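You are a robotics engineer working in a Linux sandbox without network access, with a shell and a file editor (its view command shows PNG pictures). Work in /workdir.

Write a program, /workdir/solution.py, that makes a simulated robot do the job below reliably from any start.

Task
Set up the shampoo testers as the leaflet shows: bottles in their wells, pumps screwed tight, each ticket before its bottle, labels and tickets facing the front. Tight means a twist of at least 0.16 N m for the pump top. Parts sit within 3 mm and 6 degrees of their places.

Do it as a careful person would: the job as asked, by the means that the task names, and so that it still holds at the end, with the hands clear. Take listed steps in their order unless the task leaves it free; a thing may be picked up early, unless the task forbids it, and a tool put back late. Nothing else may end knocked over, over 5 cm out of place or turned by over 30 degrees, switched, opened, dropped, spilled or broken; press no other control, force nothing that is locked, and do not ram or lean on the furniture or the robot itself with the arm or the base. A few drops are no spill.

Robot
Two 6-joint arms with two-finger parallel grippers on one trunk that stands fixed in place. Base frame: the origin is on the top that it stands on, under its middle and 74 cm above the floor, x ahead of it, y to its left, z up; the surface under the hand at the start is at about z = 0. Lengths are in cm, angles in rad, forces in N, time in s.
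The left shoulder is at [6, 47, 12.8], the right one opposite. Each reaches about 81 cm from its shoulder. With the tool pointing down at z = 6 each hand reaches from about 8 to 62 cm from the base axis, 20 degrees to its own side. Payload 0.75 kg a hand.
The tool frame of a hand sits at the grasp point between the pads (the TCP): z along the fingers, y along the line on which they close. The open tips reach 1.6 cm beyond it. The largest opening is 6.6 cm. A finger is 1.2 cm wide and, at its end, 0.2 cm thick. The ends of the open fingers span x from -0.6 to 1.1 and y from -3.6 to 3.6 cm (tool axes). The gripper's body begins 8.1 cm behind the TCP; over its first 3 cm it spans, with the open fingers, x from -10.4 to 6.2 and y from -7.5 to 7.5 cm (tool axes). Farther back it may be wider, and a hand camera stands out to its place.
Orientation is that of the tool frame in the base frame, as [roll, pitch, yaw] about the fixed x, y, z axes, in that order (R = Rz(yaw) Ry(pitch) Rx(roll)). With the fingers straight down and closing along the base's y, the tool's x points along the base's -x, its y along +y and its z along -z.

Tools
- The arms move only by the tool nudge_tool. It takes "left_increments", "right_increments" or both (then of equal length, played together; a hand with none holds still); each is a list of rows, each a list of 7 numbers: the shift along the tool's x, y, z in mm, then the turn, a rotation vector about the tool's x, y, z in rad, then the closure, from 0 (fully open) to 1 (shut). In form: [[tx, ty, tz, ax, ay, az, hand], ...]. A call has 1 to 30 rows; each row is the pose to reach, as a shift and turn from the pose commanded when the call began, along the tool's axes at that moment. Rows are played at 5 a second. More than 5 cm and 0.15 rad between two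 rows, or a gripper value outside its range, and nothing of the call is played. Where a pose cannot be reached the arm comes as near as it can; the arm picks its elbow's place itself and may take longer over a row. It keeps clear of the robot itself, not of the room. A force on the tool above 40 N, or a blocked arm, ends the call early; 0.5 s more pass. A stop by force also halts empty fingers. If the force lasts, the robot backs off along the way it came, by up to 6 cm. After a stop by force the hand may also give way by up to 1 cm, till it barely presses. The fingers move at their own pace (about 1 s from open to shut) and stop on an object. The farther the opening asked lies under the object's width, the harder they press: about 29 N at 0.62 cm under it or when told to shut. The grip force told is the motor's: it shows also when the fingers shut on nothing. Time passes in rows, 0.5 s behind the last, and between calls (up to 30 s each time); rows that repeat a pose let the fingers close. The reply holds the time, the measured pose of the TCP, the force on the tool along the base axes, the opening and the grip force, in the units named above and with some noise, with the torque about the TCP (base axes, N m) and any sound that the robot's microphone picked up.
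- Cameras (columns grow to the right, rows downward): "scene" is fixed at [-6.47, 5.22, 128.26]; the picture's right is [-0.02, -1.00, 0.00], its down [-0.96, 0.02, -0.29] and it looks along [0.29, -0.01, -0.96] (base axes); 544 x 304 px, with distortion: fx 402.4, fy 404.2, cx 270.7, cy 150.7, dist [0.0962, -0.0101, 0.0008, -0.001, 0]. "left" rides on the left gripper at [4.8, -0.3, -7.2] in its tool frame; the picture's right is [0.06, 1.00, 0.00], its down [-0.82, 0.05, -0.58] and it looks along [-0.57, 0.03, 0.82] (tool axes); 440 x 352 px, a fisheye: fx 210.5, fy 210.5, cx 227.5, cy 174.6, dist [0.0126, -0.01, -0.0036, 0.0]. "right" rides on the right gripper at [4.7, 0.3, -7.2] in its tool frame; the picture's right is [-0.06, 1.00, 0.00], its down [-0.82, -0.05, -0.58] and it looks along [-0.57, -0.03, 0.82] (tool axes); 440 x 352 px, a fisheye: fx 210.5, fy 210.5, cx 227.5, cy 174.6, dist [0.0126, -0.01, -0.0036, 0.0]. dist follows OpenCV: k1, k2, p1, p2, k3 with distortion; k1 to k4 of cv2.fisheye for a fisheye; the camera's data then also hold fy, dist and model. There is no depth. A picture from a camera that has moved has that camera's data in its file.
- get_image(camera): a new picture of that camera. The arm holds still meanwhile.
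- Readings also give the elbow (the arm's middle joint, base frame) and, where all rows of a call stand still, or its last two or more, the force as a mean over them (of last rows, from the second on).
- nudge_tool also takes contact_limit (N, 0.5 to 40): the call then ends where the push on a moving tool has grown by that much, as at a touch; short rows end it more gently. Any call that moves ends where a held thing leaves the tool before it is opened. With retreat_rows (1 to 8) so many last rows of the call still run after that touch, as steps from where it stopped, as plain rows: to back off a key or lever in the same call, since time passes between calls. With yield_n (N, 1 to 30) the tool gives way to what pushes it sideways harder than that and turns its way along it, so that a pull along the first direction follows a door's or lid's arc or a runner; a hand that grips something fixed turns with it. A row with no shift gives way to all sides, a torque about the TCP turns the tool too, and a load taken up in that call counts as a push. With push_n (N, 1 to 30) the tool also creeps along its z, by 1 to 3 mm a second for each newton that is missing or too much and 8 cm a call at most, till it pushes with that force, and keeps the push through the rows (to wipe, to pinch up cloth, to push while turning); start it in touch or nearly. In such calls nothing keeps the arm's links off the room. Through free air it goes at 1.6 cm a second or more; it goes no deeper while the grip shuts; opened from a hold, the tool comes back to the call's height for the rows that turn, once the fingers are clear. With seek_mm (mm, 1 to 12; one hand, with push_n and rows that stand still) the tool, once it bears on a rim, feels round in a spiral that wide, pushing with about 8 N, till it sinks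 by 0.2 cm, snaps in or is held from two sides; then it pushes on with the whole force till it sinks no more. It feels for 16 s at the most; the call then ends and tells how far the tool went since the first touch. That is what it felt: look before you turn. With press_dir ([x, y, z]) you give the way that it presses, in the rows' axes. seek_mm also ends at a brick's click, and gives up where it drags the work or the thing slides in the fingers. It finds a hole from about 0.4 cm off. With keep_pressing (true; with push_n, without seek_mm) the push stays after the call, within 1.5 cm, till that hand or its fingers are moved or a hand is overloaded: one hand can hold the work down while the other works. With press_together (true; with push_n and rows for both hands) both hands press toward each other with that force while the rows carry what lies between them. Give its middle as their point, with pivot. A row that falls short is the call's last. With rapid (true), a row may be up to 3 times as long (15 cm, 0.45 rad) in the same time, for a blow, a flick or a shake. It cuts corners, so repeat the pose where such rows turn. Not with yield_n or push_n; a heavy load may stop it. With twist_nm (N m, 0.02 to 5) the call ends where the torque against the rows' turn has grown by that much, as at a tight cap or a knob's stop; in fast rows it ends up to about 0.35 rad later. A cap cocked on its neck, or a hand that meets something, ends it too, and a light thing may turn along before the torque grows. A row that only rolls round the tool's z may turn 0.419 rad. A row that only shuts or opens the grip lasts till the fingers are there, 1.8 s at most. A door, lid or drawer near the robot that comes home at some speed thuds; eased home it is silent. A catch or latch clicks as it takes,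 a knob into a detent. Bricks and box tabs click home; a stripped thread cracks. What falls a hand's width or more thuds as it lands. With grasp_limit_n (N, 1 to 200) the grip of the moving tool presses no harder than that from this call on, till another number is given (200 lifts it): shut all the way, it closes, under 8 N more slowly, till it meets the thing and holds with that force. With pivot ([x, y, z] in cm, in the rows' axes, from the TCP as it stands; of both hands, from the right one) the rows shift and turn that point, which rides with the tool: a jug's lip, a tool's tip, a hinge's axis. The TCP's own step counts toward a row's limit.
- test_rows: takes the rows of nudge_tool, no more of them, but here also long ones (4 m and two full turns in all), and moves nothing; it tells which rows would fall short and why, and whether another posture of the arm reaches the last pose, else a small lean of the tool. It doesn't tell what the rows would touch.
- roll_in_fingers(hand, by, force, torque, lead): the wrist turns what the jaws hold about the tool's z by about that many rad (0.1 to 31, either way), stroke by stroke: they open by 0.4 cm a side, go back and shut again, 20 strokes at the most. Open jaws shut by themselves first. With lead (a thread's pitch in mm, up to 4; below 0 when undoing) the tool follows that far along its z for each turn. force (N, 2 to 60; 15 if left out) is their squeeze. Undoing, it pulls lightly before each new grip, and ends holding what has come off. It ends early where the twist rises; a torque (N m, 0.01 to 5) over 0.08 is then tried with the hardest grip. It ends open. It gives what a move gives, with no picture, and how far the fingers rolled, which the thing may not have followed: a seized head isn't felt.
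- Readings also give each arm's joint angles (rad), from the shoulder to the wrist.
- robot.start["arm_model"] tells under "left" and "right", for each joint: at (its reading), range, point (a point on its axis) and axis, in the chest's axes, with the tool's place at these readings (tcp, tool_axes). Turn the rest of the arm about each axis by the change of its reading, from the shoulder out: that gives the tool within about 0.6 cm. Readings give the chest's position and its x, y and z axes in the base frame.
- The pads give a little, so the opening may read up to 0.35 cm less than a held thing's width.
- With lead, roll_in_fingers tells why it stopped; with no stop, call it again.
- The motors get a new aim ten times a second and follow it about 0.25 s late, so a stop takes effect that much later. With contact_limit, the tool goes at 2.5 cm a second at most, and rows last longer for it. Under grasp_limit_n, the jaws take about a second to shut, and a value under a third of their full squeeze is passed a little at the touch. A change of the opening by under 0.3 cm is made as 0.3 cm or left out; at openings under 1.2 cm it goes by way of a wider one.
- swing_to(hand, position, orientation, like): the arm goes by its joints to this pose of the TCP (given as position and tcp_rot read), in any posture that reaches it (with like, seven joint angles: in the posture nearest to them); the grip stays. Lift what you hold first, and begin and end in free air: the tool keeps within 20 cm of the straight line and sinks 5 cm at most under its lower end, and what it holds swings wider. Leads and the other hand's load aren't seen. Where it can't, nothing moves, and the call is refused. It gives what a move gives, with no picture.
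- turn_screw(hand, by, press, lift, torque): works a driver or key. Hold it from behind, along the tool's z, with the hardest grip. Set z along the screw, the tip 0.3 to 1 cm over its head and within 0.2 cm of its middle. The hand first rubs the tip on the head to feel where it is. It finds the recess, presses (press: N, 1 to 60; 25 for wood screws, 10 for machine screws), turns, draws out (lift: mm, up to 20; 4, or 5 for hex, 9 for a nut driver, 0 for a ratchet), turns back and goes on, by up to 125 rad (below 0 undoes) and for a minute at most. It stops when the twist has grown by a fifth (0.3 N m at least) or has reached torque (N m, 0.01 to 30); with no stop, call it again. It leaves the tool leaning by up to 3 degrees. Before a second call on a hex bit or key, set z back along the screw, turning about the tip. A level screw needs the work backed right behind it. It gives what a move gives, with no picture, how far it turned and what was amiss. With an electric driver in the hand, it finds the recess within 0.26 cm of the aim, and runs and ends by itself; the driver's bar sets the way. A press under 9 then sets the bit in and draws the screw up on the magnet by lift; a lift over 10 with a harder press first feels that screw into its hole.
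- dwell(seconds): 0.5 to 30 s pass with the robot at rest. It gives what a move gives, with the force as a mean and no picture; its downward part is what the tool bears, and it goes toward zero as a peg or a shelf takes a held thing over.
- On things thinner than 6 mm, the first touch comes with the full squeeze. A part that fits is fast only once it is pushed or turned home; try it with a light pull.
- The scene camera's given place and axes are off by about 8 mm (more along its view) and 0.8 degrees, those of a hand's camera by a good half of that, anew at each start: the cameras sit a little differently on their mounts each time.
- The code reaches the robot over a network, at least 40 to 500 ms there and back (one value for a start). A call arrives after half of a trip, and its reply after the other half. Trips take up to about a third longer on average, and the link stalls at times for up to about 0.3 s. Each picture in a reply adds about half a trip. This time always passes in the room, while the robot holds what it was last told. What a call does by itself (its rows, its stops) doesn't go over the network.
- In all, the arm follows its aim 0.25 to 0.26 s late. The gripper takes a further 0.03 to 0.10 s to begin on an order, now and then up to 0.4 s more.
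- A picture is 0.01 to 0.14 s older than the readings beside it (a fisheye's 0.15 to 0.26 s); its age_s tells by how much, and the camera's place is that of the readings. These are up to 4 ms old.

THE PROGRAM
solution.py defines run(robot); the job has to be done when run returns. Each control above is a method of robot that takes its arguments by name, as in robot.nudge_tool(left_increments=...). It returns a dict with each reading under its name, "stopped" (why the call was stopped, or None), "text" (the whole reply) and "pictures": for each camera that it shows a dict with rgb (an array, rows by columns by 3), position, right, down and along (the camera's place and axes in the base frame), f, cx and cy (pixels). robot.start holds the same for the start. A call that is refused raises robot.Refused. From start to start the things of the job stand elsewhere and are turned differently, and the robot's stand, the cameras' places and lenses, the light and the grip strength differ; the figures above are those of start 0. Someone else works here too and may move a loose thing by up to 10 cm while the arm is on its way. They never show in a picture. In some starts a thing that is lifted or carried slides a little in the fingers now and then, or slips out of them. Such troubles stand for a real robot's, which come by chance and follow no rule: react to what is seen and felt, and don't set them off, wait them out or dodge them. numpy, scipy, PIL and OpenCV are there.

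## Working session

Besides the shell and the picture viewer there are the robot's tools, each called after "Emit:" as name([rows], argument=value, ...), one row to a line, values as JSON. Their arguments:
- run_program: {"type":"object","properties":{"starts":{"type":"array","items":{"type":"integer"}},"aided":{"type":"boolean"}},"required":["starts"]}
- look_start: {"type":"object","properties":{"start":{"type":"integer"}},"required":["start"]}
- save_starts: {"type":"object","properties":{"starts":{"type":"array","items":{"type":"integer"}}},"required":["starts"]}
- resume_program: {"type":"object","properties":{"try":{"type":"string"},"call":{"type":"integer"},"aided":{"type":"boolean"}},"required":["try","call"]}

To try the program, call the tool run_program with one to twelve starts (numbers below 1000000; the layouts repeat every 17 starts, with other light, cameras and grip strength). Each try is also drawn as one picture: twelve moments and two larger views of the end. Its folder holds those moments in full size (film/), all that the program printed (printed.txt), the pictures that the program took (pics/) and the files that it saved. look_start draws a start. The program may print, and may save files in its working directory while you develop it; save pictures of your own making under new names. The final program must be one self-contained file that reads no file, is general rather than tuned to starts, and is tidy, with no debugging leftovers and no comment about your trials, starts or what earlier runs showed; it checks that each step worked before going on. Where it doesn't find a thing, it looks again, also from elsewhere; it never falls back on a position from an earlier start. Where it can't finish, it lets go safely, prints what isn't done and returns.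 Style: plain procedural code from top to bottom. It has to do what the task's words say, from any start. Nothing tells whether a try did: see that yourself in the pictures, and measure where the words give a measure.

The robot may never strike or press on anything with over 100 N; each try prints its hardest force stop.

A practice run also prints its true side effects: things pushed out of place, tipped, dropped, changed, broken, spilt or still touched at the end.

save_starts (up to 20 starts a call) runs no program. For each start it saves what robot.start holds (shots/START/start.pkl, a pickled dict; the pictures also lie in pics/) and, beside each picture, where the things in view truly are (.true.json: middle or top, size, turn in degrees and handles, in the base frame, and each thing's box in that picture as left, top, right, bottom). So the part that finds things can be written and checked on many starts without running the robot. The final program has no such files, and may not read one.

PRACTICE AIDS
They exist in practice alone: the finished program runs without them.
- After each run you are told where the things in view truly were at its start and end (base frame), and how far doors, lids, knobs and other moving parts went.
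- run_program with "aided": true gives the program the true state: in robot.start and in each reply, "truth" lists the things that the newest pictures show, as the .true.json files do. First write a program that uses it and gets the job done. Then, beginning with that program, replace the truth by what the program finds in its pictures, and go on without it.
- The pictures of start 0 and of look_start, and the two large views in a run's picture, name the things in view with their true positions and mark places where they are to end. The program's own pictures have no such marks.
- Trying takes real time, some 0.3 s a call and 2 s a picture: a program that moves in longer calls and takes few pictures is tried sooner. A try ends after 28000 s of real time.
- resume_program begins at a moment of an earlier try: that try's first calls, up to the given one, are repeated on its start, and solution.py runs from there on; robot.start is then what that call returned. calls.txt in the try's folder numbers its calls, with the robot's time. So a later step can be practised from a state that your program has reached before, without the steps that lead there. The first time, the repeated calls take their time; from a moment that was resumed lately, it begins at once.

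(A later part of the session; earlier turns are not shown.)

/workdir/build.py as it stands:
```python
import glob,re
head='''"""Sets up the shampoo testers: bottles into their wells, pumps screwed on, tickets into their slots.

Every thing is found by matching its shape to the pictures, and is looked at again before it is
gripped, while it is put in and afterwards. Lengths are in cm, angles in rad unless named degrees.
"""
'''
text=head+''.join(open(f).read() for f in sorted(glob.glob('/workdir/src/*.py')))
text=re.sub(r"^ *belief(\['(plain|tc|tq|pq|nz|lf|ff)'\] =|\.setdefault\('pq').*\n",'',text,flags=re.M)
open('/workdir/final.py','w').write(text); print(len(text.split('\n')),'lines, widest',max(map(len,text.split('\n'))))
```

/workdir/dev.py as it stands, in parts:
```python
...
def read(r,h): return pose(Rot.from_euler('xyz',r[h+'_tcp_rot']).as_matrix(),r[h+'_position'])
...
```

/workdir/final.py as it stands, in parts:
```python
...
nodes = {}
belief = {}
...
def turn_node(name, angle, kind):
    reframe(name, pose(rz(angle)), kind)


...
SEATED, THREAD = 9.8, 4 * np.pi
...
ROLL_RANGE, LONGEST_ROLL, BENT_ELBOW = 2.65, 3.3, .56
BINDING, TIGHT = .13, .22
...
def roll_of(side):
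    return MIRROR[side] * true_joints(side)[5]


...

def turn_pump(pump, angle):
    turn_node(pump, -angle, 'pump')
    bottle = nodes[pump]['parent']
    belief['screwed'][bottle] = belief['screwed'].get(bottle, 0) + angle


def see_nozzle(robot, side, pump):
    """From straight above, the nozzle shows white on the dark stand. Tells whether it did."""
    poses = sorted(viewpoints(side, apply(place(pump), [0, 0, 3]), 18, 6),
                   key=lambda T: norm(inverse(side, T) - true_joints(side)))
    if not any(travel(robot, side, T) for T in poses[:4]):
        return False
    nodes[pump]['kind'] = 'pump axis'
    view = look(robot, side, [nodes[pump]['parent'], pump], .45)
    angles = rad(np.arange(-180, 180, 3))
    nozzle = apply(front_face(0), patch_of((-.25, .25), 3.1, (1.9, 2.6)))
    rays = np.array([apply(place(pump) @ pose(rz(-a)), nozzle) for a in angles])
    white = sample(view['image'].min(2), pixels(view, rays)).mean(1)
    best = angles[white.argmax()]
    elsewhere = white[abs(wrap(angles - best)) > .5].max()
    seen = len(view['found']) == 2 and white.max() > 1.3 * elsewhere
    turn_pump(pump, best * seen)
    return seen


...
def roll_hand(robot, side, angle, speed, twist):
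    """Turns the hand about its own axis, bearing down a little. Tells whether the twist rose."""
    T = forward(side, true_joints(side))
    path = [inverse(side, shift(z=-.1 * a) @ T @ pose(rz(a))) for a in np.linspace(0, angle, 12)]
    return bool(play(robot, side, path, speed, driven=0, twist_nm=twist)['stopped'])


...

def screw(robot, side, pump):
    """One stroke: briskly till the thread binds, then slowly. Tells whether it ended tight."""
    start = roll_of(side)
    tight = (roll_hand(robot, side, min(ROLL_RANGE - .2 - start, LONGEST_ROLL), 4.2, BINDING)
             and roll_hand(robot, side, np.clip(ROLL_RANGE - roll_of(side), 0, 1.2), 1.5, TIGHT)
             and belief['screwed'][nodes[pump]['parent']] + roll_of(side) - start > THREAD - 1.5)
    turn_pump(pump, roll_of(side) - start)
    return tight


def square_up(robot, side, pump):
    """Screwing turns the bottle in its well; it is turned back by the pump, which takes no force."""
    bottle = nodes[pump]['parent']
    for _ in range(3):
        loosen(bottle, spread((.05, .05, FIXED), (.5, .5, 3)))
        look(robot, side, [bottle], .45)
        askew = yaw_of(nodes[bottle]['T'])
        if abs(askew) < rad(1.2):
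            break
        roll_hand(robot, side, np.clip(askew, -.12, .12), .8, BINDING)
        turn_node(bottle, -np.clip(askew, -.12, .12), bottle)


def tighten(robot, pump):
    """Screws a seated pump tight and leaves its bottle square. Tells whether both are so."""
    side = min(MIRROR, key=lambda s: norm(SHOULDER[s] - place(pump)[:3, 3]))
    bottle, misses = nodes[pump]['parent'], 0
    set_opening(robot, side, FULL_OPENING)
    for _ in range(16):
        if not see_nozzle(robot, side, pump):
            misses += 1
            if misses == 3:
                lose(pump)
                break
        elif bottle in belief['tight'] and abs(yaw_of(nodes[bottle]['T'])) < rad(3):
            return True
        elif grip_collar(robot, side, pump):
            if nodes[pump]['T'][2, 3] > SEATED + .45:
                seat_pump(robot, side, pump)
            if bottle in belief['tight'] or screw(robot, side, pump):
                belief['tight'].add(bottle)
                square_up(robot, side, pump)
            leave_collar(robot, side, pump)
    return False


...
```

```bash
cd /workdir && sed -n 150,260p src/l_handle.py
```

```text
def dip_in(robot, name, plan, high, low):
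    """Dips the held part lightly at its place and round about, making up for the arm's drift.

    Tells whether it has come down from the one height to the other."""
    drift = np.zeros(3)
    for x, y in DIPS[family(name)]:
        aim = place(plan['support'])[:3, :2] @ [x, y]
        for height in (high, low):
            slide(robot, plan['side'], shift(*aim - drift) @ tool_over(name, plan, height), .6)
        miss = offset_of(name, plan) - aim
        if miss[2] < low + .3 or not is_held(plan):
            return is_held(plan)
        drift[:2] += .6 * np.clip(miss[:2], -.15, .15)
    return False


def insert(robot, name, plan):
    """Brings the held part from above into its well, slot or bottle. Tells whether it is in."""
    side, kind = plan['side'], family(name)
    for attempt in range(3):
        if not line_up(robot, name, plan, ENTRY[kind] - .4):
            break
        if kind == 'ticket':
            entered = dip_in(robot, name, plan, ENTRY[kind] - .3, INSIDE[kind] + .1)
            look_at_load(robot, name, plan)
            if entered and abs(place(name)[2, 0]) < .08:
                return True
        elif kind == 'bottle' or lower(robot, name, plan, 3.4) and line_up(robot, name, plan, 3):
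            if not lower(robot, name, plan, INSIDE[kind]) and attempt and is_held(plan):
                feel_in(robot, side)
            if is_held(plan) and offset_of(name, plan)[2] < INSIDE[kind] + .45:
                return True
        if is_held(plan):
            slide(robot, side, tool_over(name, plan, ENTRY[kind]), 1)
    return False


def put_down(robot, name, plan):
    """Carries the held part to its next place and lets go. Tells whether that went through."""
    side, kind, support = plan['side'], family(name), plan['support']
    upright = kind == 'bottle' and is_upright(place(name))
    if not any(is_held(plan) and travel(robot, side, tool_over(name, plan, height), upright=upright)
               for height in ((ENTRY[kind] + 2, ENTRY[kind]) if support else (LIFT[kind],))):
        return False
    plan = dict(plan, watched=kind == 'ticket' and support and watch_ticket(robot, OTHER[side], name))
    if not (insert(robot, name, plan) if support else
            not is_upright(plan['to']) or line_up(robot, name, plan, LIFT[kind] - .4)):
        return False
    lower(robot, name, plan, 0)
    relax(robot, side)
    set_opening(robot, side, plan['grasp']['opening'])
    T = plan['to']
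    if kind == 'pump' and support:
        T = flat_pose(0, 0, yaw_of(relative(name, support)), T[2, 3] + .25)
        belief['screwed'][support] = 0
        belief['tight'].discard(support)
    add_node(name, T, SEAT_PLAY[kind], support, nodes[name]['kind'])
    back_off(robot, side)
    seen = look(robot, OTHER[side] if plan['watched'] else side, [name], .45)['found']
    label_unseen = support and nodes[name]['kind'].endswith(('body', 'card'))
    if not (study(robot, name, []) if label_unseen else seen or look_closely(robot, name, [])):
        lose(name)
    return True


def put_aside(robot, name, plan):
    """Puts the held part down wherever the arm can. Tells whether it did."""
    side = plan['side']
    grasp, room = dict(plan['grasp'], T=inv(nodes[name]['T'])), obstacles(side)
    support, places = resting_places(name, room)
    places = (X for X in places if ease_at(side, name, grasp, X, 3.6, room) > .3)
    return any(put_down(robot, name, dict(plan, grasp=grasp, support=support, to=inv(place(support)) @ X))
               for X in islice(places, 3))


def move(robot, name, plan):
    """One planned move. If the part cannot be put down as planned, it goes back or aside."""
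    side, grasp = plan['side'], plan['grasp']
    back = dict(plan, support=nodes[name]['parent'], to=nodes[name]['T'])
    if not pick_up(robot, name, plan):
        belief['failed'].append((side, plan['start'] @ grasp['T']))
    elif not put_down(robot, name, plan):
        if is_held(plan):
            belief['failed'].append((side, place(plan['support']) @ plan['to'] @ grasp['T']))
        if is_held(plan) and (put_down(robot, name, back) or put_aside(robot, name, plan)):
            recheck_fixtures(views_round(robot, place('stand')[:3, 3], 3, 33))
        else:
            let_go(robot, side, grasp['opening'])


def is_in_place(name, support, goal):
    if nodes[name]['parent'] != support:
        return False
    T = nodes[name]['T']
    if 'pump' in name:
        return norm(T[:2, 3]) < .9 and T[2, 3] < goal[2, 3] + 1.3 and T[2, 2] > .97
    distance, angle = apart(T, goal)
    return distance < .5 and angle < rad(8)


def put_in_place(robot, name, support, goals):
    """Brings a part to one of the goals, given in the frame of its support. Tells whether it did."""
    for _ in range(10):
        if not locate(robot, name):
            return False
        if is_in_place(name, support, goals[0]):
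            return True
        plan = next_move(name, support, goals)
        if not plan:
            return False
        move(robot, name, plan)
```

```bash
cd /workdir && python - <<'E'
p='src/m_screw.py'; s=open(p).read()
old=s[s.index("def turn_pump(pump, angle):"):s.index("def see_nozzle")]
s=s.replace(old,'''def turn_pump(pump, angle, counted=True):
    turn_node(pump, -angle, 'pump')
    belief['screwed'][nodes[pump]['parent']] = screwed(pump) + angle * counted


def screwed(pump):
    return belief['screwed'].get(nodes[pump]['parent'], 0)


''')
s=s.replace("    turn_pump(pump, best * seen)\n","    turn_pump(pump, best * seen, counted=screwed(pump) > 0)\n")
old=s[s.index("def screw(robot, side, pump):"):s.index("def square_up")]
s=s.replace(old,'''def screw(robot, side, pump):
    """One stroke: briskly till the thread binds, then slowly. Tells whether the twist stopped it."""
    start = roll_of(side)
    stopped = (roll_hand(robot, side, min(ROLL_RANGE - .2 - start, LONGEST_ROLL), 4.2, BINDING)
               and roll_hand(robot, side, np.clip(ROLL_RANGE - roll_of(side), 0, 1.2), 1.5, TIGHT))
    turn_pump(pump, roll_of(side) - start)
    return stopped


def is_tight(pump, stops):
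    """The twist has stopped a stroke at the thread's end, or three in a row with the pump down."""
    return (stops > 0 and screwed(pump) > THREAD - 1.5
            or stops > 2 and nodes[pump]['T'][2, 3] < SEATED - .3)


''')
s=s.replace("bottle, misses = nodes[pump]['parent'], 0","bottle, misses, stops = nodes[pump]['parent'], 0, 0")
s=s.replace('''            if bottle in belief['tight'] or screw(robot, side, pump):
                belief['tight'].add(bottle)
''','''            if bottle not in belief['tight']:
                stops = stops + 1 if screw(robot, side, pump) else 0
            if bottle in belief['tight'] or is_tight(pump, stops):
                belief['tight'].add(bottle)
''')
open(p,'w').write(s)
E
sed -n 28,45p src/m_screw.py; sed -n 105,165p src/m_screw.py; python build.py; cat chk.py; diff tmp/final_v3.py final.py
```

```text
def grip_roll(side, pump):
    """The roll that has the nozzle between the fingers and leaves the most room to turn."""
    x, y = (inv(over_pump(side, pump, 0, 0)) @ place(pump))[:2, 1]
    return max((np.arctan2(y, x) + ROLL_RANGE + .15) % np.pi - .15, 0) - ROLL_RANGE


def turn_pump(pump, angle, counted=True):
    turn_node(pump, -angle, 'pump')
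    belief['screwed'][nodes[pump]['parent']] = screwed(pump) + angle * counted


def screwed(pump):
    return belief['screwed'].get(nodes[pump]['parent'], 0)


def see_nozzle(robot, side, pump):
    """From straight above, the nozzle shows white on the dark stand. Tells whether it did."""
    poses = sorted(viewpoints(side, apply(place(pump), [0, 0, 3]), 18, 6),


def screw(robot, side, pump):
    """One stroke: briskly till the thread binds, then slowly. Tells whether the twist stopped it."""
    start = roll_of(side)
    stopped = (roll_hand(robot, side, min(ROLL_RANGE - .2 - start, LONGEST_ROLL), 4.2, BINDING)
               and roll_hand(robot, side, np.clip(ROLL_RANGE - roll_of(side), 0, 1.2), 1.5, TIGHT))
    turn_pump(pump, roll_of(side) - start)
    return stopped


def is_tight(pump, stops):
    """The twist has stopped a stroke at the thread's end, or three in a row with the pump down."""
    return (stops > 0 and screwed(pump) > THREAD - 1.5
            or stops > 2 and nodes[pump]['T'][2, 3] < SEATED - .3)


def square_up(robot, side, pump):
    """Screwing turns the bottle in its well; it is turned back by the pump, which takes no force."""
    bottle = nodes[pump]['parent']
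    for _ in range(3):
        loosen(bottle, spread((.05, .05, FIXED), (.5, .5, 3)))
        look(robot, side, [bottle], .45)
        askew = yaw_of(nodes[bottle]['T'])
        if abs(askew) < rad(1.2):
            break
        roll_hand(robot, side, np.clip(askew, -.12, .12), .8, BINDING)
        turn_node(bottle, -np.clip(askew, -.12, .12), bottle)


def tighten(robot, pump):
    """Screws a seated pump tight and leaves its bottle square. Tells whether both are so."""
    side = min(MIRROR, key=lambda s: norm(SHOULDER[s] - place(pump)[:3, 3]))
    bottle, misses, stops = nodes[pump]['parent'], 0, 0
    set_opening(robot, side, FULL_OPENING)
    for _ in range(16):
        if not see_nozzle(robot, side, pump):
            misses += 1
            if misses == 3:
                lose(pump)
                break
        elif bottle in belief['tight'] and abs(yaw_of(nodes[bottle]['T'])) < rad(3):
            return True
        elif grip_collar(robot, side, pump):
            if nodes[pump]['T'][2, 3] > SEATED + .45:
                seat_pump(robot, side, pump)
            if bottle not in belief['tight']:
                stops = stops + 1 if screw(robot, side, pump) else 0
            if bottle in belief['tight'] or is_tight(pump, stops):
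                belief['tight'].add(bottle)
                square_up(robot, side, pump)
            leave_collar(robot, side, pump)
    return False
2476 lines, widest 108
"""dev: stand x y yaw, then fig/olive/almond bottle and ticket x y yaw -> worst errors"""
import sys,numpy as np
for line in sys.stdin:
    v=np.array(line.split(),float); s,(x,y,a),P=int(v[0]),v[1:4],v[4:].reshape(6,3); c,n=np.cos(np.radians(a)),np.sin(np.radians(a))
    d=[np.hypot(*(P[2*k+j,:2]-[x+c*(k-1)*9.5-n*yy,y+n*(k-1)*9.5+c*yy])) for k in range(3) for j,yy in enumerate((1.75,-4.65))]
    print(s,'mm',np.round(10*np.array(d),1),'deg',abs(P[:,2]-a).max())
113a114
> HOLDER_PITCH, HOLDER_TOP = 7.55, 9.8
212c213
<             [block(4, 11.4, 0, .4, WHITER), block(2.2, 11.4, 9.4, 9.8, WHITER)]
---
>             [block(4, 11.4, 0, .4, WHITER), block(2.2, 11.4, 9.4, HOLDER_TOP, WHITER)]
214c215
<             + [marking(circle(.6, 9.8, y=k * 7.55), DARKER) for k in places]),
---
>             + [marking(circle(.6, HOLDER_TOP, y=k * HOLDER_PITCH), DARKER) for k in places]),
1133a1135,1139
> def lift_of(name):
>     """How high a part is lifted before it is carried off; a hanging pump has to clear its hole."""
>     return ENTRY['pump'] if 'pump' in name and is_upright(place(name)) else LIFT[family(name)]
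> 
> 
1177,1178c1183,1184
<         out.append(make_grasp(grip(.8, tilt, lean, swing, .55 + .45 * askew), 3.1, 4.6 - .5 * askew,
<                               cost, (60 if swing else 40) <= tilt <= 90))
---
>         G = grip(1.35 if is_upright(T) else .8, tilt, lean, swing, .55 + .45 * askew)
>         out.append(make_grasp(G, 3.1, 4.6 - .5 * askew, cost, (60 if swing else 40) <= tilt <= 90))
1300c1306
<     rooms, lifted = {side: obstacles(side, [name]) for side in MIRROR}, shift(z=LIFT[kind]) @ T
---
>     rooms, lifted = {side: obstacles(side, [name]) for side in MIRROR}, shift(z=lift_of(name)) @ T
1316c1322
<         pick = grasp['cost'] + effort(side, grasp, T, LIFT[kind])
---
>         pick = grasp['cost'] + effort(side, grasp, T, lift_of(name))
1513a1520
> OFF_ROBOT = (GRID[..., 0] > 4) & ~area_round(SHOULDER['left'], 19) & ~area_round(SHOULDER['right'], 19)
1541,1542c1548,1549
<     for T in by_colour(views, 'stand', 'dark', turned(LEVEL, 5, 180), [STAND_TOP - .1], 1,
<                        GRID[..., 0] > 14):
---
>     for T in by_colour(views, 'stand', 'dark', turned(LEVEL, 5, 180), [STAND_TOP - .1], 4,
>                        OFF_ROBOT & (GRID[..., 0] > 14)):
1550,1551c1557,1559
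<         if max(scores) < .65 or learn_from(views, 'stand') < 2:
<             forget('stand')
---
>         if max(scores) > .65 and learn_from(views, 'stand') >= 2:
>             return
>         forget('stand')
1598c1606
<     """Pumps are white: on the top they show by their colour, on the holder by their edges."""
---
>     """Pumps are white: on the top they show by their colour, at the holder by their edges."""
1605c1613,1615
<     fits = [match(views, 'pump axis', T, spread(.5, (7, 7, FIXED)), surroundings()) for T in guesses]
---
>         guesses += [H @ shift(0, k * HOLDER_PITCH, HOLDER_TOP) for k in (-1, 0, 1)]
>     fits = [match(views, 'pump axis', T, spread(.5, (7, 7, FIXED)), surroundings(), .6 * is_upright(T))
>             for T in guesses]
1610c1620,1621
<         if names and gap > .3 and fit['quality'] > (.45 if gap > 1 else .7) and 1 < collar[2] < 4:
---
>         lying = 1 < collar[2] < 4 and (gap > 1 or fit['quality'] > .7)
>         if names and fit['quality'] > .45 and gap > .3 and (lying or is_upright(fit['T'])):
1706,1707c1717
<     odd &= (gaps(cells, room_of(boxes_of(things()) + ROBOT_BOXES)) > 3).reshape(odd.shape)
<     odd &= (GRID[..., 0] > 4) & ~area_round(SHOULDER['left'], 19) & ~area_round(SHOULDER['right'], 19)
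---
>     odd &= OFF_ROBOT & (gaps(cells, room_of(boxes_of(things()) + ROBOT_BOXES)) > 3).reshape(odd.shape)
2040c2050
<         slide(robot, side, shift(z=LIFT[family(name)]) @ place(side))
---
>         slide(robot, side, shift(z=lift_of(name)) @ place(side))
2249c2259
< def turn_pump(pump, angle):
---
> def turn_pump(pump, angle, counted=True):
2251,2252c2261,2265
<     bottle = nodes[pump]['parent']
<     belief['screwed'][bottle] = belief['screwed'].get(bottle, 0) + angle
---
>     belief['screwed'][nodes[pump]['parent']] = screwed(pump) + angle * counted
> 
> 
> def screwed(pump):
>     return belief['screwed'].get(nodes[pump]['parent'], 0)
2270c2283
<     turn_pump(pump, best * seen)
---
>     turn_pump(pump, best * seen, counted=screwed(pump) > 0)
2319c2332
<     """One stroke: briskly till the thread binds, then slowly. Tells whether it ended tight."""
---
>     """One stroke: briskly till the thread binds, then slowly. Tells whether the twist stopped it."""
2321,2323c2334,2335
<     tight = (roll_hand(robot, side, min(ROLL_RANGE - .2 - start, LONGEST_ROLL), 4.2, BINDING)
<              and roll_hand(robot, side, np.clip(ROLL_RANGE - roll_of(side), 0, 1.2), 1.5, TIGHT)
<              and belief['screwed'][nodes[pump]['parent']] + roll_of(side) - start > THREAD - 1.5)
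---
>     stopped = (roll_hand(robot, side, min(ROLL_RANGE - .2 - start, LONGEST_ROLL), 4.2, BINDING)
>                and roll_hand(robot, side, np.clip(ROLL_RANGE - roll_of(side), 0, 1.2), 1.5, TIGHT))
2325c2337,2343
<     return tight
---
>     return stopped
> 
> 
> def is_tight(pump, stops):
>     """The twist has stopped a stroke at the thread's end, or three in a row with the pump down."""
>     return (stops > 0 and screwed(pump) > THREAD - 1.5
>             or stops > 2 and nodes[pump]['T'][2, 3] < SEATED - .3)
2344c2362
<     bottle, misses = nodes[pump]['parent'], 0
---
>     bottle, misses, stops = nodes[pump]['parent'], 0, 0
2357c2375,2377
<             if bottle in belief['tight'] or screw(robot, side, pump):
---
>             if bottle not in belief['tight']:
>                 stops = stops + 1 if screw(robot, side, pump) else 0
>             if bottle in belief['tight'] or is_tight(pump, stops):
2365a2386,2392
> def is_in_the_way(pump):
>     """Whether it lies on the stand or over the tickets."""
>     zones = [(place(name) @ local @ shift(z=2 * half[2]), half, r)
>              for name in filter(is_known, FIXTURES[:2]) for local, half, r in SHAPES[name]['boxes']]
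>     return gaps(filling(pump, place(pump)) * [1, 1, 1, 0], room_of(zones)).min() < 0
> 
> 
2367c2394
<     """While the wells are empty, pumps that lie awkwardly are laid in the open."""
---
>     """While the wells are empty, pumps that lie awkwardly or in the way are laid in the open."""
2371c2398
<             plan = locate(robot, pump) and plan_move(pump, 'stand', goals)
---
>             plan = locate(robot, pump) and plan_move(pump, 'stand', [] if is_in_the_way(pump) else goals)
```

```bash
cd /workdir && python build.py && cp final.py solution.py && cp final.py tmp/final_v4.py && rm -rf tmp/src_v4 && cp -r src tmp/src_v4 && python -c "import ast;ast.parse(open('solution.py').read());import solution" && python -m pyflakes solution.py 2>/dev/null | head
```

```text
2476 lines, widest 108
```

Emit:
run_program(starts=[205,206,207,208,209,210,211,212,213])

```text
start 205: the program ran to its end; ended at 1617 s after 763 calls; force stops 0; side effects: none; picture: runs/069_start205/film.png
truly, at the start (base frame, cm): tester stand middle [40.1, 8.1, 1.7], turned 77.0 degrees; wild fig tester middle [34.6, 30.3, 5.3], turned 113.0 degrees; wild fig ticket middle [20.1, 13.1, 3.1], turned -63.0 degrees; olive leaf tester middle [44.0, 33.2, 5.3], turned -127.0 degrees; olive leaf ticket middle [23.5, 6.4, 3.1], turned -63.0 degrees; almond tester middle [17.8, 30.8, 5.3], turned 14.0 degrees; almond ticket middle [16.7, 19.8, 3.1], turned -63.0 degrees; pump top middle [13.1, -19.8, 1.3], turned -58.0 degrees; pump top middle [47.3, -19.5, 1.3], turned -93.0 degrees; pump top middle [17.8, -16.6, 1.3], turned -179.0 degrees; pump holder middle [27.8, -18.7, 4.9], turned -85.0 degrees; lane divider middle [36.5, 47.0, 5.9], turned 0.0 degrees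; ticket rest middle [20.1, 13.1, 1.1], turned -63.0 degrees; divider rest middle [36.5, 47.0, 1.5], turned 0.0 degrees; leaflet middle [64.7, 12.4, 13.3], turned -93.0 degrees; new bud box middle [36.8, 58.2, 3.8], turned -93.0 degrees
truly, at the end (base frame, cm): tester stand middle [40.1, 8.1, 1.7], turned 77.0 degrees; wild fig tester middle [36.1, -0.7, 6.1], turned 77.0 degrees; wild fig ticket middle [42.4, -2.1, 4.2], turned 77.0 degrees; olive leaf tester middle [38.3, 8.6, 6.1], turned 76.0 degrees; olive leaf ticket middle [44.6, 7.0, 4.2], turned 77.0 degrees; almond tester middle [40.6, 17.8, 6.1], turned 76.0 degrees; almond ticket middle [46.8, 16.3, 4.2], turned 77.0 degrees; pump top middle [36.5, -0.1, 7.6], turned 148.0 degrees; pump top middle [38.5, 9.3, 7.6], turned 159.0 degrees; pump top middle [41.2, 17.6, 7.6], turned 69.0 degrees; lane divider middle [36.5, 47.0, 5.9], turned 0.0 degrees; new bud box middle [28.0, 58.2, 3.8], turned 86.0 degrees; divider rest middle [36.5, 47.0, 1.5], turned 0.0 degrees; new bud box middle [36.8, 58.2, 3.8], turned -93.0 degrees; pump holder middle [27.8, -18.7, 4.9], turned -85.0 degrees; new bud box middle [45.6, 58.2, 3.8], turned -82.0 degrees
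The testers are set up.

start 206: the program ran to its end; ended at 1927 s after 856 calls; force stops 0; side effects: none; picture: runs/069_start206/film.png
truly, at the start (base frame, cm): tester stand middle [37.8, 9.2, 1.7], turned -88.0 degrees; wild fig tester middle [37.7, 35.6, 5.3], turned -89.0 degrees; wild fig ticket middle [18.3, 15.7, 3.1], turned -64.0 degrees; olive leaf tester middle [45.0, 34.4, 5.3], turned -54.0 degrees; olive leaf ticket middle [21.6, 8.9, 3.1], turned -64.0 degrees; almond tester middle [28.5, 33.4, 5.3], turned 23.0 degrees; almond ticket middle [15.1, 22.4, 3.1], turned -64.0 degrees; pump top middle [6.2, -15.9, 1.3], turned 20.0 degrees; pump top middle [15.0, 8.0, 1.3], turned -127.0 degrees; pump top middle [35.6, -15.4, 1.7], turned -97.0 degrees; lane divider middle [36.5, 47.0, 5.9], turned 0.0 degrees; new bud box middle [28.0, 58.2, 3.8], turned 86.0 degrees; new bud box middle [36.8, 58.2, 3.8], turned -93.0 degrees; divider rest middle [36.5, 47.0, 1.5], turned 0.0 degrees; new bud box middle [45.6, 58.2, 3.8], turned -82.0 degrees; pump holder middle [26.3, -15.9, 4.9], turned -104.0 degrees
truly, at the end (base frame, cm): tester stand middle [37.8, 9.2, 1.7], turned -88.0 degrees; wild fig tester middle [39.3, 18.7, 6.1], turned -89.0 degrees; wild fig ticket middle [32.9, 18.5, 4.2], turned -88.0 degrees; olive leaf tester middle [39.6, 9.4, 6.1], turned -88.0 degrees; olive leaf ticket middle [33.2, 9.0, 4.2], turned -88.0 degrees; almond tester middle [39.8, -0.2, 6.1], turned -89.0 degrees; almond ticket middle [33.5, -0.5, 4.2], turned -88.0 degrees; pump top middle [40.0, 18.5, 7.6], turned 74.0 degrees; pump top middle [39.6, 10.1, 7.6], turned 177.0 degrees; pump top middle [40.0, 0.5, 7.6],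 turned 166.0 degrees; new bud box middle [28.0, 58.2, 3.8], turned 86.0 degrees; lane divider middle [36.5, 47.0, 5.9], turned 0.0 degrees; divider rest middle [36.5, 47.0, 1.5], turned 0.0 degrees; new bud box middle [36.8, 58.2, 3.8], turned -93.0 degrees; new bud box middle [45.6, 58.2, 3.8], turned -82.0 degrees; pump holder middle [26.3, -15.9, 4.9], turned -104.0 degrees
The testers are set up.

start 207: the program ran to its end; ended at 1745 s after 793 calls; force stops 0; side effects: none; picture: runs/069_start207/film.png
truly, at the start (base frame, cm): tester stand middle [28.2, 2.8, 1.7], turned -92.0 degrees; wild fig tester middle [42.9, 15.8, 5.3], turned -74.0 degrees; wild fig ticket middle [15.3, -0.9, 3.1], turned -89.0 degrees; olive leaf tester middle [41.7, 28.6, 5.3], turned -145.0 degrees; olive leaf ticket middle [15.4, -8.4, 3.1], turned -89.0 degrees; almond tester middle [31.2, 24.1, 5.3], turned -12.0 degrees; almond ticket middle [15.2, 6.6, 3.1], turned -89.0 degrees; pump top middle [43.1, -7.9, 1.3], turned -36.0 degrees; pump top middle [44.5, 3.5, 2.3], turned 72.0 degrees; pump top middle [17.5, -25.1, 1.3], turned -68.0 degrees; pump holder middle [24.9, -22.7, 4.9], turned -106.0 degrees; ticket rest middle [15.3, -0.9, 1.1], turned -89.0 degrees; leaflet middle [58.4, 5.6, 13.3], turned -91.0 degrees; lane divider middle [31.5, 42.0, 5.9], turned 0.0 degrees; divider rest middle [31.5, 42.0, 1.5], turned 0.0 degrees; new bud box middle [31.8, 53.2, 3.8], turned -93.0 degrees
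truly, at the end (base frame, cm): tester stand middle [28.2, 2.8, 1.7], turned -92.0 degrees; wild fig tester middle [30.3, 12.2, 6.1], turned -91.0 degrees; wild fig ticket middle [23.9, 12.4, 4.2], turned -92.0 degrees; olive leaf tester middle [30.1, 2.8, 6.1], turned -92.0 degrees; olive leaf ticket middle [23.6, 3.1, 4.2], turned -92.0 degrees; almond tester middle [29.7, -6.8, 6.1], turned -93.0 degrees; almond ticket middle [23.3, -6.5, 4.2], turned -92.0 degrees; pump top middle [29.7, 11.8, 7.6], turned -55.0 degrees; pump top middle [30.4, 3.4, 7.6], turned 154.0 degrees; pump top middle [29.3, -7.4, 7.6], turned -30.0 degrees; new bud box middle [23.0, 53.2, 3.8], turned 86.0 degrees; lane divider middle [31.5, 42.0, 5.9], turned 0.0 degrees; new bud box middle [31.8, 53.2, 3.8], turned -93.0 degrees; divider rest middle [31.5, 42.0, 1.5], turned 0.0 degrees; new bud box middle [40.6, 53.2, 3.8], turned -82.0 degrees; pump holder middle [24.9, -22.7, 4.9], turned -106.0 degrees
The testers are set up.

start 208: the program ran to its end; ended at 1581 s after 769 calls; force stops 0; side effects: none; picture: runs/069_start208/film.png
truly, at the start (base frame, cm): tester stand middle [29.9, 6.3, 1.7], turned -87.0 degrees; wild fig tester middle [29.7, 26.6, 5.3], turned 33.0 degrees; wild fig ticket middle [13.5, 7.1, 3.1], turned -105.0 degrees; olive leaf tester middle [42.5, 27.2, 5.3], turned -84.0 degrees; olive leaf ticket middle [11.6, -0.1, 3.1], turned -105.0 degrees; almond tester middle [21.6, 28.9, 5.3], turned -31.0 degrees; almond ticket middle [15.3, 14.4, 3.1], turned -105.0 degrees; pump top middle [32.3, -31.1, 1.8], turned -175.0 degrees; pump top middle [42.3, -18.4, 1.3], turned -137.0 degrees; pump top middle [9.7, -13.3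, 1.3], turned 159.0 degrees; pump holder middle [29.7, -26.6, 4.9], turned -85.0 degrees; leaflet middle [54.4, -0.8, 13.3], turned -85.0 degrees; lane divider middle [31.5, 42.0, 5.9], turned 0.0 degrees; ticket rest middle [13.5, 7.1, 1.1], turned -105.0 degrees; divider rest middle [31.5, 42.0, 1.5], turned 0.0 degrees; new bud box middle [31.8, 53.2, 3.8], turned -93.0 degrees
truly, at the end (base frame, cm): tester stand middle [29.9, 6.3, 1.7], turned -87.0 degrees; wild fig tester middle [31.2, 15.9, 6.1], turned -90.0 degrees; wild fig ticket middle [24.9, 15.6, 4.2], turned -87.0 degrees; olive leaf tester middle [31.7, 6.3, 6.1], turned -88.0 degrees; olive leaf ticket middle [25.3, 6.1, 4.2], turned -88.0 degrees; almond tester middle [32.1, -3.3, 6.1], turned -87.0 degrees; almond ticket middle [25.7, -3.5, 4.2], turned -87.0 degrees; pump top middle [32.1, -2.5, 7.6], turned 178.0 degrees; pump top middle [31.4, 7.0, 7.6], turned -156.0 degrees; pump top middle [31.4, 16.6, 7.6], turned 166.0 degrees; new bud box middle [23.0, 53.2, 3.8], turned 86.0 degrees; lane divider middle [31.5, 42.0, 5.9], turned 0.0 degrees; new bud box middle [31.8, 53.2, 3.8], turned -93.0 degrees; divider rest middle [31.5, 42.0, 1.5], turned 0.0 degrees; pump holder middle [29.7, -26.6, 4.9], turned -85.0 degrees; new bud box middle [40.6, 53.2, 3.8], turned -82.0 degrees
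The testers are set up.

start 209: the program ran to its end; ended at 1665 s after 800 calls; force stops 0; side effects: none; picture: runs/069_start209/film.png
truly, at the start (base frame, cm): tester stand middle [34.9, 4.4, 1.7], turned -82.0 degrees; wild fig tester middle [29.6, 24.5, 5.3], turned -84.0 degrees; wild fig ticket middle [18.2, 5.4, 3.1], turned -96.0 degrees; olive leaf tester middle [37.9, 28.1, 5.3], turned -122.0 degrees; olive leaf ticket middle [17.4, -2.0, 3.1], turned -96.0 degrees; almond tester middle [11.6, 26.1, 5.3], turned 26.0 degrees; almond ticket middle [19.0, 12.9, 3.1], turned -96.0 degrees; pump top middle [8.2, -21.2, 1.3], turned -36.0 degrees; pump top middle [27.7, -11.2, 1.3], turned -103.0 degrees; pump top middle [15.3, -30.0, 1.3], turned -50.0 degrees; pump holder middle [20.7, -22.0, 4.9], turned -96.0 degrees; ticket rest middle [18.2, 5.4, 1.1], turned -96.0 degrees; leaflet middle [56.1, 11.3, 13.3], turned -90.0 degrees; lane divider middle [31.5, 42.0, 5.9], turned 0.0 degrees; divider rest middle [31.5, 42.0, 1.5], turned 0.0 degrees; new bud box middle [31.8, 53.2, 3.8], turned -93.0 degrees
truly, at the end (base frame, cm): tester stand middle [34.9, 4.4, 1.7], turned -82.0 degrees; wild fig tester middle [35.3, 14.1, 6.1], turned -82.0 degrees; wild fig ticket middle [29.0, 13.2, 4.2], turned -82.0 degrees; olive leaf tester middle [36.7, 4.6, 6.1], turned -81.0 degrees; olive leaf ticket middle [30.3, 3.7, 4.2], turned -82.0 degrees; almond tester middle [37.9, -4.9, 6.1], turned -83.0 degrees; almond ticket middle [31.6, -5.7, 4.2], turned -82.0 degrees; pump top middle [37.0, 5.2, 7.6], turned 160.0 degrees; pump top middle [35.8, 13.6, 7.6], turned 42.0 degrees; pump top middle [37.9, -4.1, 7.6],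 turned 179.0 degrees; new bud box middle [23.0, 53.2, 3.8], turned 86.0 degrees; lane divider middle [31.5, 42.0, 5.9], turned 0.0 degrees; new bud box middle [31.8, 53.2, 3.8], turned -93.0 degrees; divider rest middle [31.5, 42.0, 1.5], turned 0.0 degrees; new bud box middle [40.6, 53.2, 3.8], turned -82.0 degrees; pump holder middle [20.7, -22.0, 4.9], turned -96.0 degrees
The testers are set up.

start 210: the program ran to its end; ended at 1521 s after 774 calls; force stops 0; side effects: none; picture: runs/069_start210/film.png
truly, at the start (base frame, cm): tester stand middle [35.8, 10.6, 1.7], turned -101.0 degrees; wild fig tester middle [34.4, 32.9, 5.3], turned -74.0 degrees; wild fig ticket middle [20.4, 9.0, 3.1], turned -95.0 degrees; olive leaf tester middle [47.2, 30.7, 5.3], turned -95.0 degrees; olive leaf ticket middle [19.9, 1.6, 3.1], turned -95.0 degrees; almond tester middle [17.5, 30.5, 5.3], turned -17.0 degrees; almond ticket middle [21.0, 16.5, 3.1], turned -95.0 degrees; pump top middle [13.4, -1.3, 1.3], turned -148.0 degrees; pump top middle [45.8, -24.9, 1.3], turned 156.0 degrees; pump top middle [59.3, -24.3, 1.3], turned -109.0 degrees; pump holder middle [44.2, -15.8, 4.9], turned -89.0 degrees; ticket rest middle [20.4, 9.0, 1.1], turned -95.0 degrees; leaflet middle [64.5, 11.6, 13.3], turned -87.0 degrees; lane divider middle [36.5, 47.0, 5.9], turned 0.0 degrees; divider rest middle [36.5, 47.0, 1.5], turned 0.0 degrees
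truly, at the end (base frame, cm): tester stand middle [35.8, 10.6, 1.7], turned -101.0 degrees; wild fig tester middle [39.4, 19.6, 6.1], turned -101.0 degrees; wild fig ticket middle [33.0, 20.7, 4.2], turned -101.0 degrees; olive leaf tester middle [37.5, 10.2, 6.1], turned -101.0 degrees; olive leaf ticket middle [31.2, 11.3, 4.2], turned -101.0 degrees; almond tester middle [35.8, 0.8, 6.1], turned -102.0 degrees; almond ticket middle [29.5, 2.0, 4.2], turned -101.0 degrees; pump top middle [36.3, 1.3, 7.6], turned 134.0 degrees; pump top middle [39.0, 20.2, 7.6], turned -142.0 degrees; pump top middle [36.8, 9.9, 7.6], turned -69.0 degrees; lane divider middle [36.5, 47.0, 5.9], turned 0.0 degrees; new bud box middle [28.0, 58.2, 3.8], turned 86.0 degrees; divider rest middle [36.5, 47.0, 1.5], turned 0.0 degrees; new bud box middle [36.8, 58.2, 3.8], turned -93.0 degrees; new bud box middle [45.6, 58.2, 3.8], turned -82.0 degrees; ticket rest middle [20.2, 9.0, 1.1], turned -95.0 degrees
The testers are set up.

start 211: the program ran to its end; ended at 1413 s after 721 calls; force stops 0; side effects: none; picture: runs/069_start211/film.png
truly, at the start (base frame, cm): tester stand middle [34.3, 19.7, 1.7], turned -93.0 degrees; wild fig tester middle [36.6, 46.1, 5.3], turned -89.0 degrees; wild fig ticket middle [18.6, 21.7, 3.1], turned -109.0 degrees; olive leaf tester middle [49.8, 43.4, 5.3], turned -86.0 degrees; olive leaf ticket middle [16.1, 14.6, 3.1], turned -109.0 degrees; almond tester middle [23.9, 40.5, 5.3], turned -12.0 degrees; almond ticket middle [21.0, 28.8, 3.1], turned -109.0 degrees; pump top middle [14.7, -4.1, 1.3], turned 7.0 degrees; pump top middle [28.4, -13.5, 1.3], turned -131.0 degrees; pump top middle [49.2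, 21.3, 1.3], turned -18.0 degrees; lane divider middle [36.5, 57.0, 5.9], turned 0.0 degrees; ticket rest middle [18.6, 21.7, 1.1], turned -109.0 degrees; divider rest middle [36.5, 57.0, 1.5], turned 0.0 degrees
truly, at the end (base frame, cm): tester stand middle [34.3, 19.7, 1.7], turned -93.0 degrees; wild fig tester middle [36.7, 29.1, 6.1], turned -93.0 degrees; wild fig ticket middle [30.2, 29.3, 4.2], turned -93.0 degrees; olive leaf tester middle [36.2, 19.5, 6.1], turned -93.0 degrees; olive leaf ticket middle [29.7, 20.0, 4.2], turned -93.0 degrees; almond tester middle [35.7, 10.1, 6.1], turned -95.0 degrees; almond ticket middle [29.2, 10.4, 4.2], turned -94.0 degrees; pump top middle [35.0, 10.0, 7.6], turned -83.0 degrees; pump top middle [37.3, 29.5, 7.6], turned 116.0 degrees; pump top middle [36.5, 20.1, 7.6], turned 160.0 degrees; lane divider middle [36.5, 57.0, 5.9], turned 0.0 degrees; divider rest middle [36.5, 57.0, 1.5], turned 0.0 degrees; new bud box middle [28.0, 68.2, 3.8], turned 86.0 degrees; ticket rest middle [18.3, 21.9, 1.1], turned -110.0 degrees; new bud box middle [36.8, 68.2, 3.8], turned -93.0 degrees; new bud box middle [45.6, 68.2, 3.8], turned -82.0 degrees
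The testers are set up.

start 212: the program ran to its end; ended at 1445 s after 728 calls; force stops 0; side effects: none; picture: runs/069_start212/film.png
truly, at the start (base frame, cm): tester stand middle [34.8, 10.4, 1.7], turned -85.0 degrees; wild fig tester middle [33.8, 36.8, 5.3], turned -95.0 degrees; wild fig ticket middle [21.4, 6.4, 3.1], turned -95.0 degrees; olive leaf tester middle [45.5, 34.5, 5.3], turned -135.0 degrees; olive leaf ticket middle [20.7, -1.1, 3.1], turned -95.0 degrees; almond tester middle [20.8, 28.7, 5.3], turned 118.0 degrees; almond ticket middle [22.0, 13.9, 3.1], turned -95.0 degrees; pump top middle [28.8, -19.1, 1.3], turned -95.0 degrees; pump top middle [37.7, -8.6, 1.8], turned -51.0 degrees; pump top middle [45.0, -17.1, 1.3], turned 11.0 degrees; pump holder middle [37.7, -12.9, 4.9], turned -85.0 degrees; lane divider middle [36.5, 47.0, 5.9], turned 0.0 degrees; ticket rest middle [21.4, 6.4, 1.1], turned -95.0 degrees; divider rest middle [36.5, 47.0, 1.5], turned 0.0 degrees; new bud box middle [36.8, 58.2, 3.8], turned -93.0 degrees; new bud box middle [45.6, 58.2, 3.8], turned -82.0 degrees
truly, at the end (base frame, cm): tester stand middle [34.8, 10.4, 1.7], turned -85.0 degrees; wild fig tester middle [35.9, 20.0, 6.1], turned -85.0 degrees; wild fig ticket middle [29.4, 19.5, 4.2], turned -85.0 degrees; olive leaf tester middle [36.7, 10.5, 6.1], turned -85.0 degrees; olive leaf ticket middle [30.3, 10.0, 4.2], turned -85.0 degrees; almond tester middle [37.4, 1.0, 6.1], turned -86.0 degrees; almond ticket middle [31.1, 0.6, 4.2], turned -85.0 degrees; pump top middle [35.5, 20.7, 7.6], turned -154.0 degrees; pump top middle [37.6, 1.7, 7.6], turned 164.0 degrees; pump top middle [36.6, 11.2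, 7.6], turned -178.0 degrees; lane divider middle [36.5, 47.0, 5.9], turned 0.0 degrees; new bud box middle [28.0, 58.2, 3.8], turned 86.0 degrees; divider rest middle [36.5, 47.0, 1.5], turned 0.0 degrees; new bud box middle [36.8, 58.2, 3.8], turned -93.0 degrees; new bud box middle [45.6, 58.2, 3.8], turned -82.0 degrees; pump holder middle [37.7, -12.9, 4.9], turned -85.0 degrees
The testers are set up.

start 213: the program ran to its end; ended at 1491 s after 746 calls; force stops 0; side effects: none; picture: runs/069_start213/film.png
truly, at the start (base frame, cm): tester stand middle [30.7, 18.4, 1.7], turned -97.0 degrees; wild fig tester middle [28.4, 46.9, 5.3], turned -95.0 degrees; wild fig ticket middle [13.2, 21.1, 3.1], turned -67.0 degrees; olive leaf tester middle [43.3, 40.7, 5.3], turned -147.0 degrees; olive leaf ticket middle [16.2, 14.3, 3.1], turned -67.0 degrees; almond tester middle [19.5, 44.0, 5.3], turned -25.0 degrees; almond ticket middle [10.3, 28.0, 3.1], turned -67.0 degrees; pump top middle [24.7, 3.8, 2.0], turned 62.0 degrees; pump top middle [39.0, 4.2, 1.3], turned 103.0 degrees; pump top middle [42.1, -11.0, 1.3], turned -38.0 degrees; lane divider middle [31.5, 57.0, 5.9], turned 0.0 degrees; divider rest middle [31.5, 57.0, 1.5], turned 0.0 degrees; ticket rest middle [13.2, 21.1, 1.1], turned -67.0 degrees; leaflet middle [60.7, 14.4, 13.3], turned -89.0 degrees; new bud box middle [31.8, 68.2, 3.8], turned -93.0 degrees; new bud box middle [40.6, 68.2, 3.8], turned -82.0 degrees
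truly, at the end (base frame, cm): tester stand middle [30.7, 18.4, 1.7], turned -97.0 degrees; wild fig tester middle [33.6, 27.7, 6.1], turned -97.0 degrees; wild fig ticket middle [27.3, 28.2, 4.2], turned -97.0 degrees; olive leaf tester middle [32.4, 18.3, 6.1], turned -97.0 degrees; olive leaf ticket middle [26.2, 18.8, 4.2], turned -97.0 degrees; almond tester middle [31.4, 8.8, 6.1], turned -99.0 degrees; almond ticket middle [25.2, 9.6, 4.2], turned -97.0 degrees; pump top middle [34.0, 27.1, 7.6], turned 34.0 degrees; pump top middle [32.9, 18.9, 7.6], turned 140.0 degrees; pump top middle [31.0, 9.4, 7.6], turned -151.0 degrees; lane divider middle [31.5, 57.0, 5.9], turned 0.0 degrees; divider rest middle [31.5, 57.0, 1.5], turned 0.0 degrees; new bud box middle [23.0, 68.2, 3.8], turned 86.0 degrees; new bud box middle [31.8, 68.2, 3.8], turned -93.0 degrees; ticket rest middle [13.4, 21.2, 1.1], turned -67.0 degrees; new bud box middle [40.6, 68.2, 3.8], turned -82.0 degrees
The testers are set up.
```

```bash
cd /workdir && python chk.py <<'E'
205 40.1 8.1 77 36.1 -0.7 77 42.4 -2.1 77 38.3 8.6 76 44.6 7.0 77 40.6 17.8 76 46.8 16.3 77
206 37.8 9.2 -88 39.3 18.7 -89 32.9 18.5 -88 39.6 9.4 -88 33.2 9.0 -88 39.8 -0.2 -89 33.5 -0.5 -88
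207 28.2 2.8 -92 30.3 12.2 -91 23.9 12.4 -92 30.1 2.8 -92 23.6 3.1 -92 29.7 -6.8 -93 23.3 -6.5 -92
208 29.9 6.3 -87 31.2 15.9 -90 24.9 15.6 -87 31.7 6.3 -88 25.3 6.1 -88 32.1 -3.3 -87 25.7 -3.5 -87
209 34.9 4.4 -82 35.3 14.1 -82 29.0 13.2 -82 36.7 4.6 -81 30.3 3.7 -82 37.9 -4.9 -83 31.6 -5.7 -82
210 35.8 10.6 -101 39.4 19.6 -101 33.0 20.7 -101 37.5 10.2 -101 31.2 11.3 -101 35.8 0.8 -102 29.5 2.0 -101
211 34.3 19.7 -93 36.7 29.1 -93 30.2 29.3 -93 36.2 19.5 -93 29.7 20.0 -93 35.7 10.1 -95 29.2 10.4 -94
212 34.8 10.4 -85 35.9 20.0 -85 29.4 19.5 -85 36.7 10.5 -85 30.3 10.0 -85 37.4 1.0 -86 31.1 0.6 -85
213 30.7 18.4 -97 33.6 27.7 -97 27.3 28.2 -97 32.4 18.3 -97 26.2 18.8 -97 31.4 8.8 -99 25.2 9.6 -97
E
```

```text
205 mm [1.7 1.4 1.4 0.6 0.8 0.3] deg 1.0
206 mm [1.  0.8 1.5 0.6 0.9 0.5] deg 1.0
207 mm [0.4 0.6 1.6 1.5 0.9 0.8] deg 1.0
208 mm [0.5 1.5 1.1 0.6 2.1 0.9] deg 3.0
209 mm [0.5 0.5 0.8 0.5 1.5 0.5] deg 1.0
210 mm [0.7 1.2 0.7 1.9 1.7 1.8] deg 1.0
211 mm [1.6 1.4 1.9 0.7 1.5 0.7] deg 2.0
212 mm [1.9 0.7 1.7 1.3 0.9 1.3] deg 1.0
213 mm [0.8 2.  1.2 2.  1.3 2.8] deg 2.0
```

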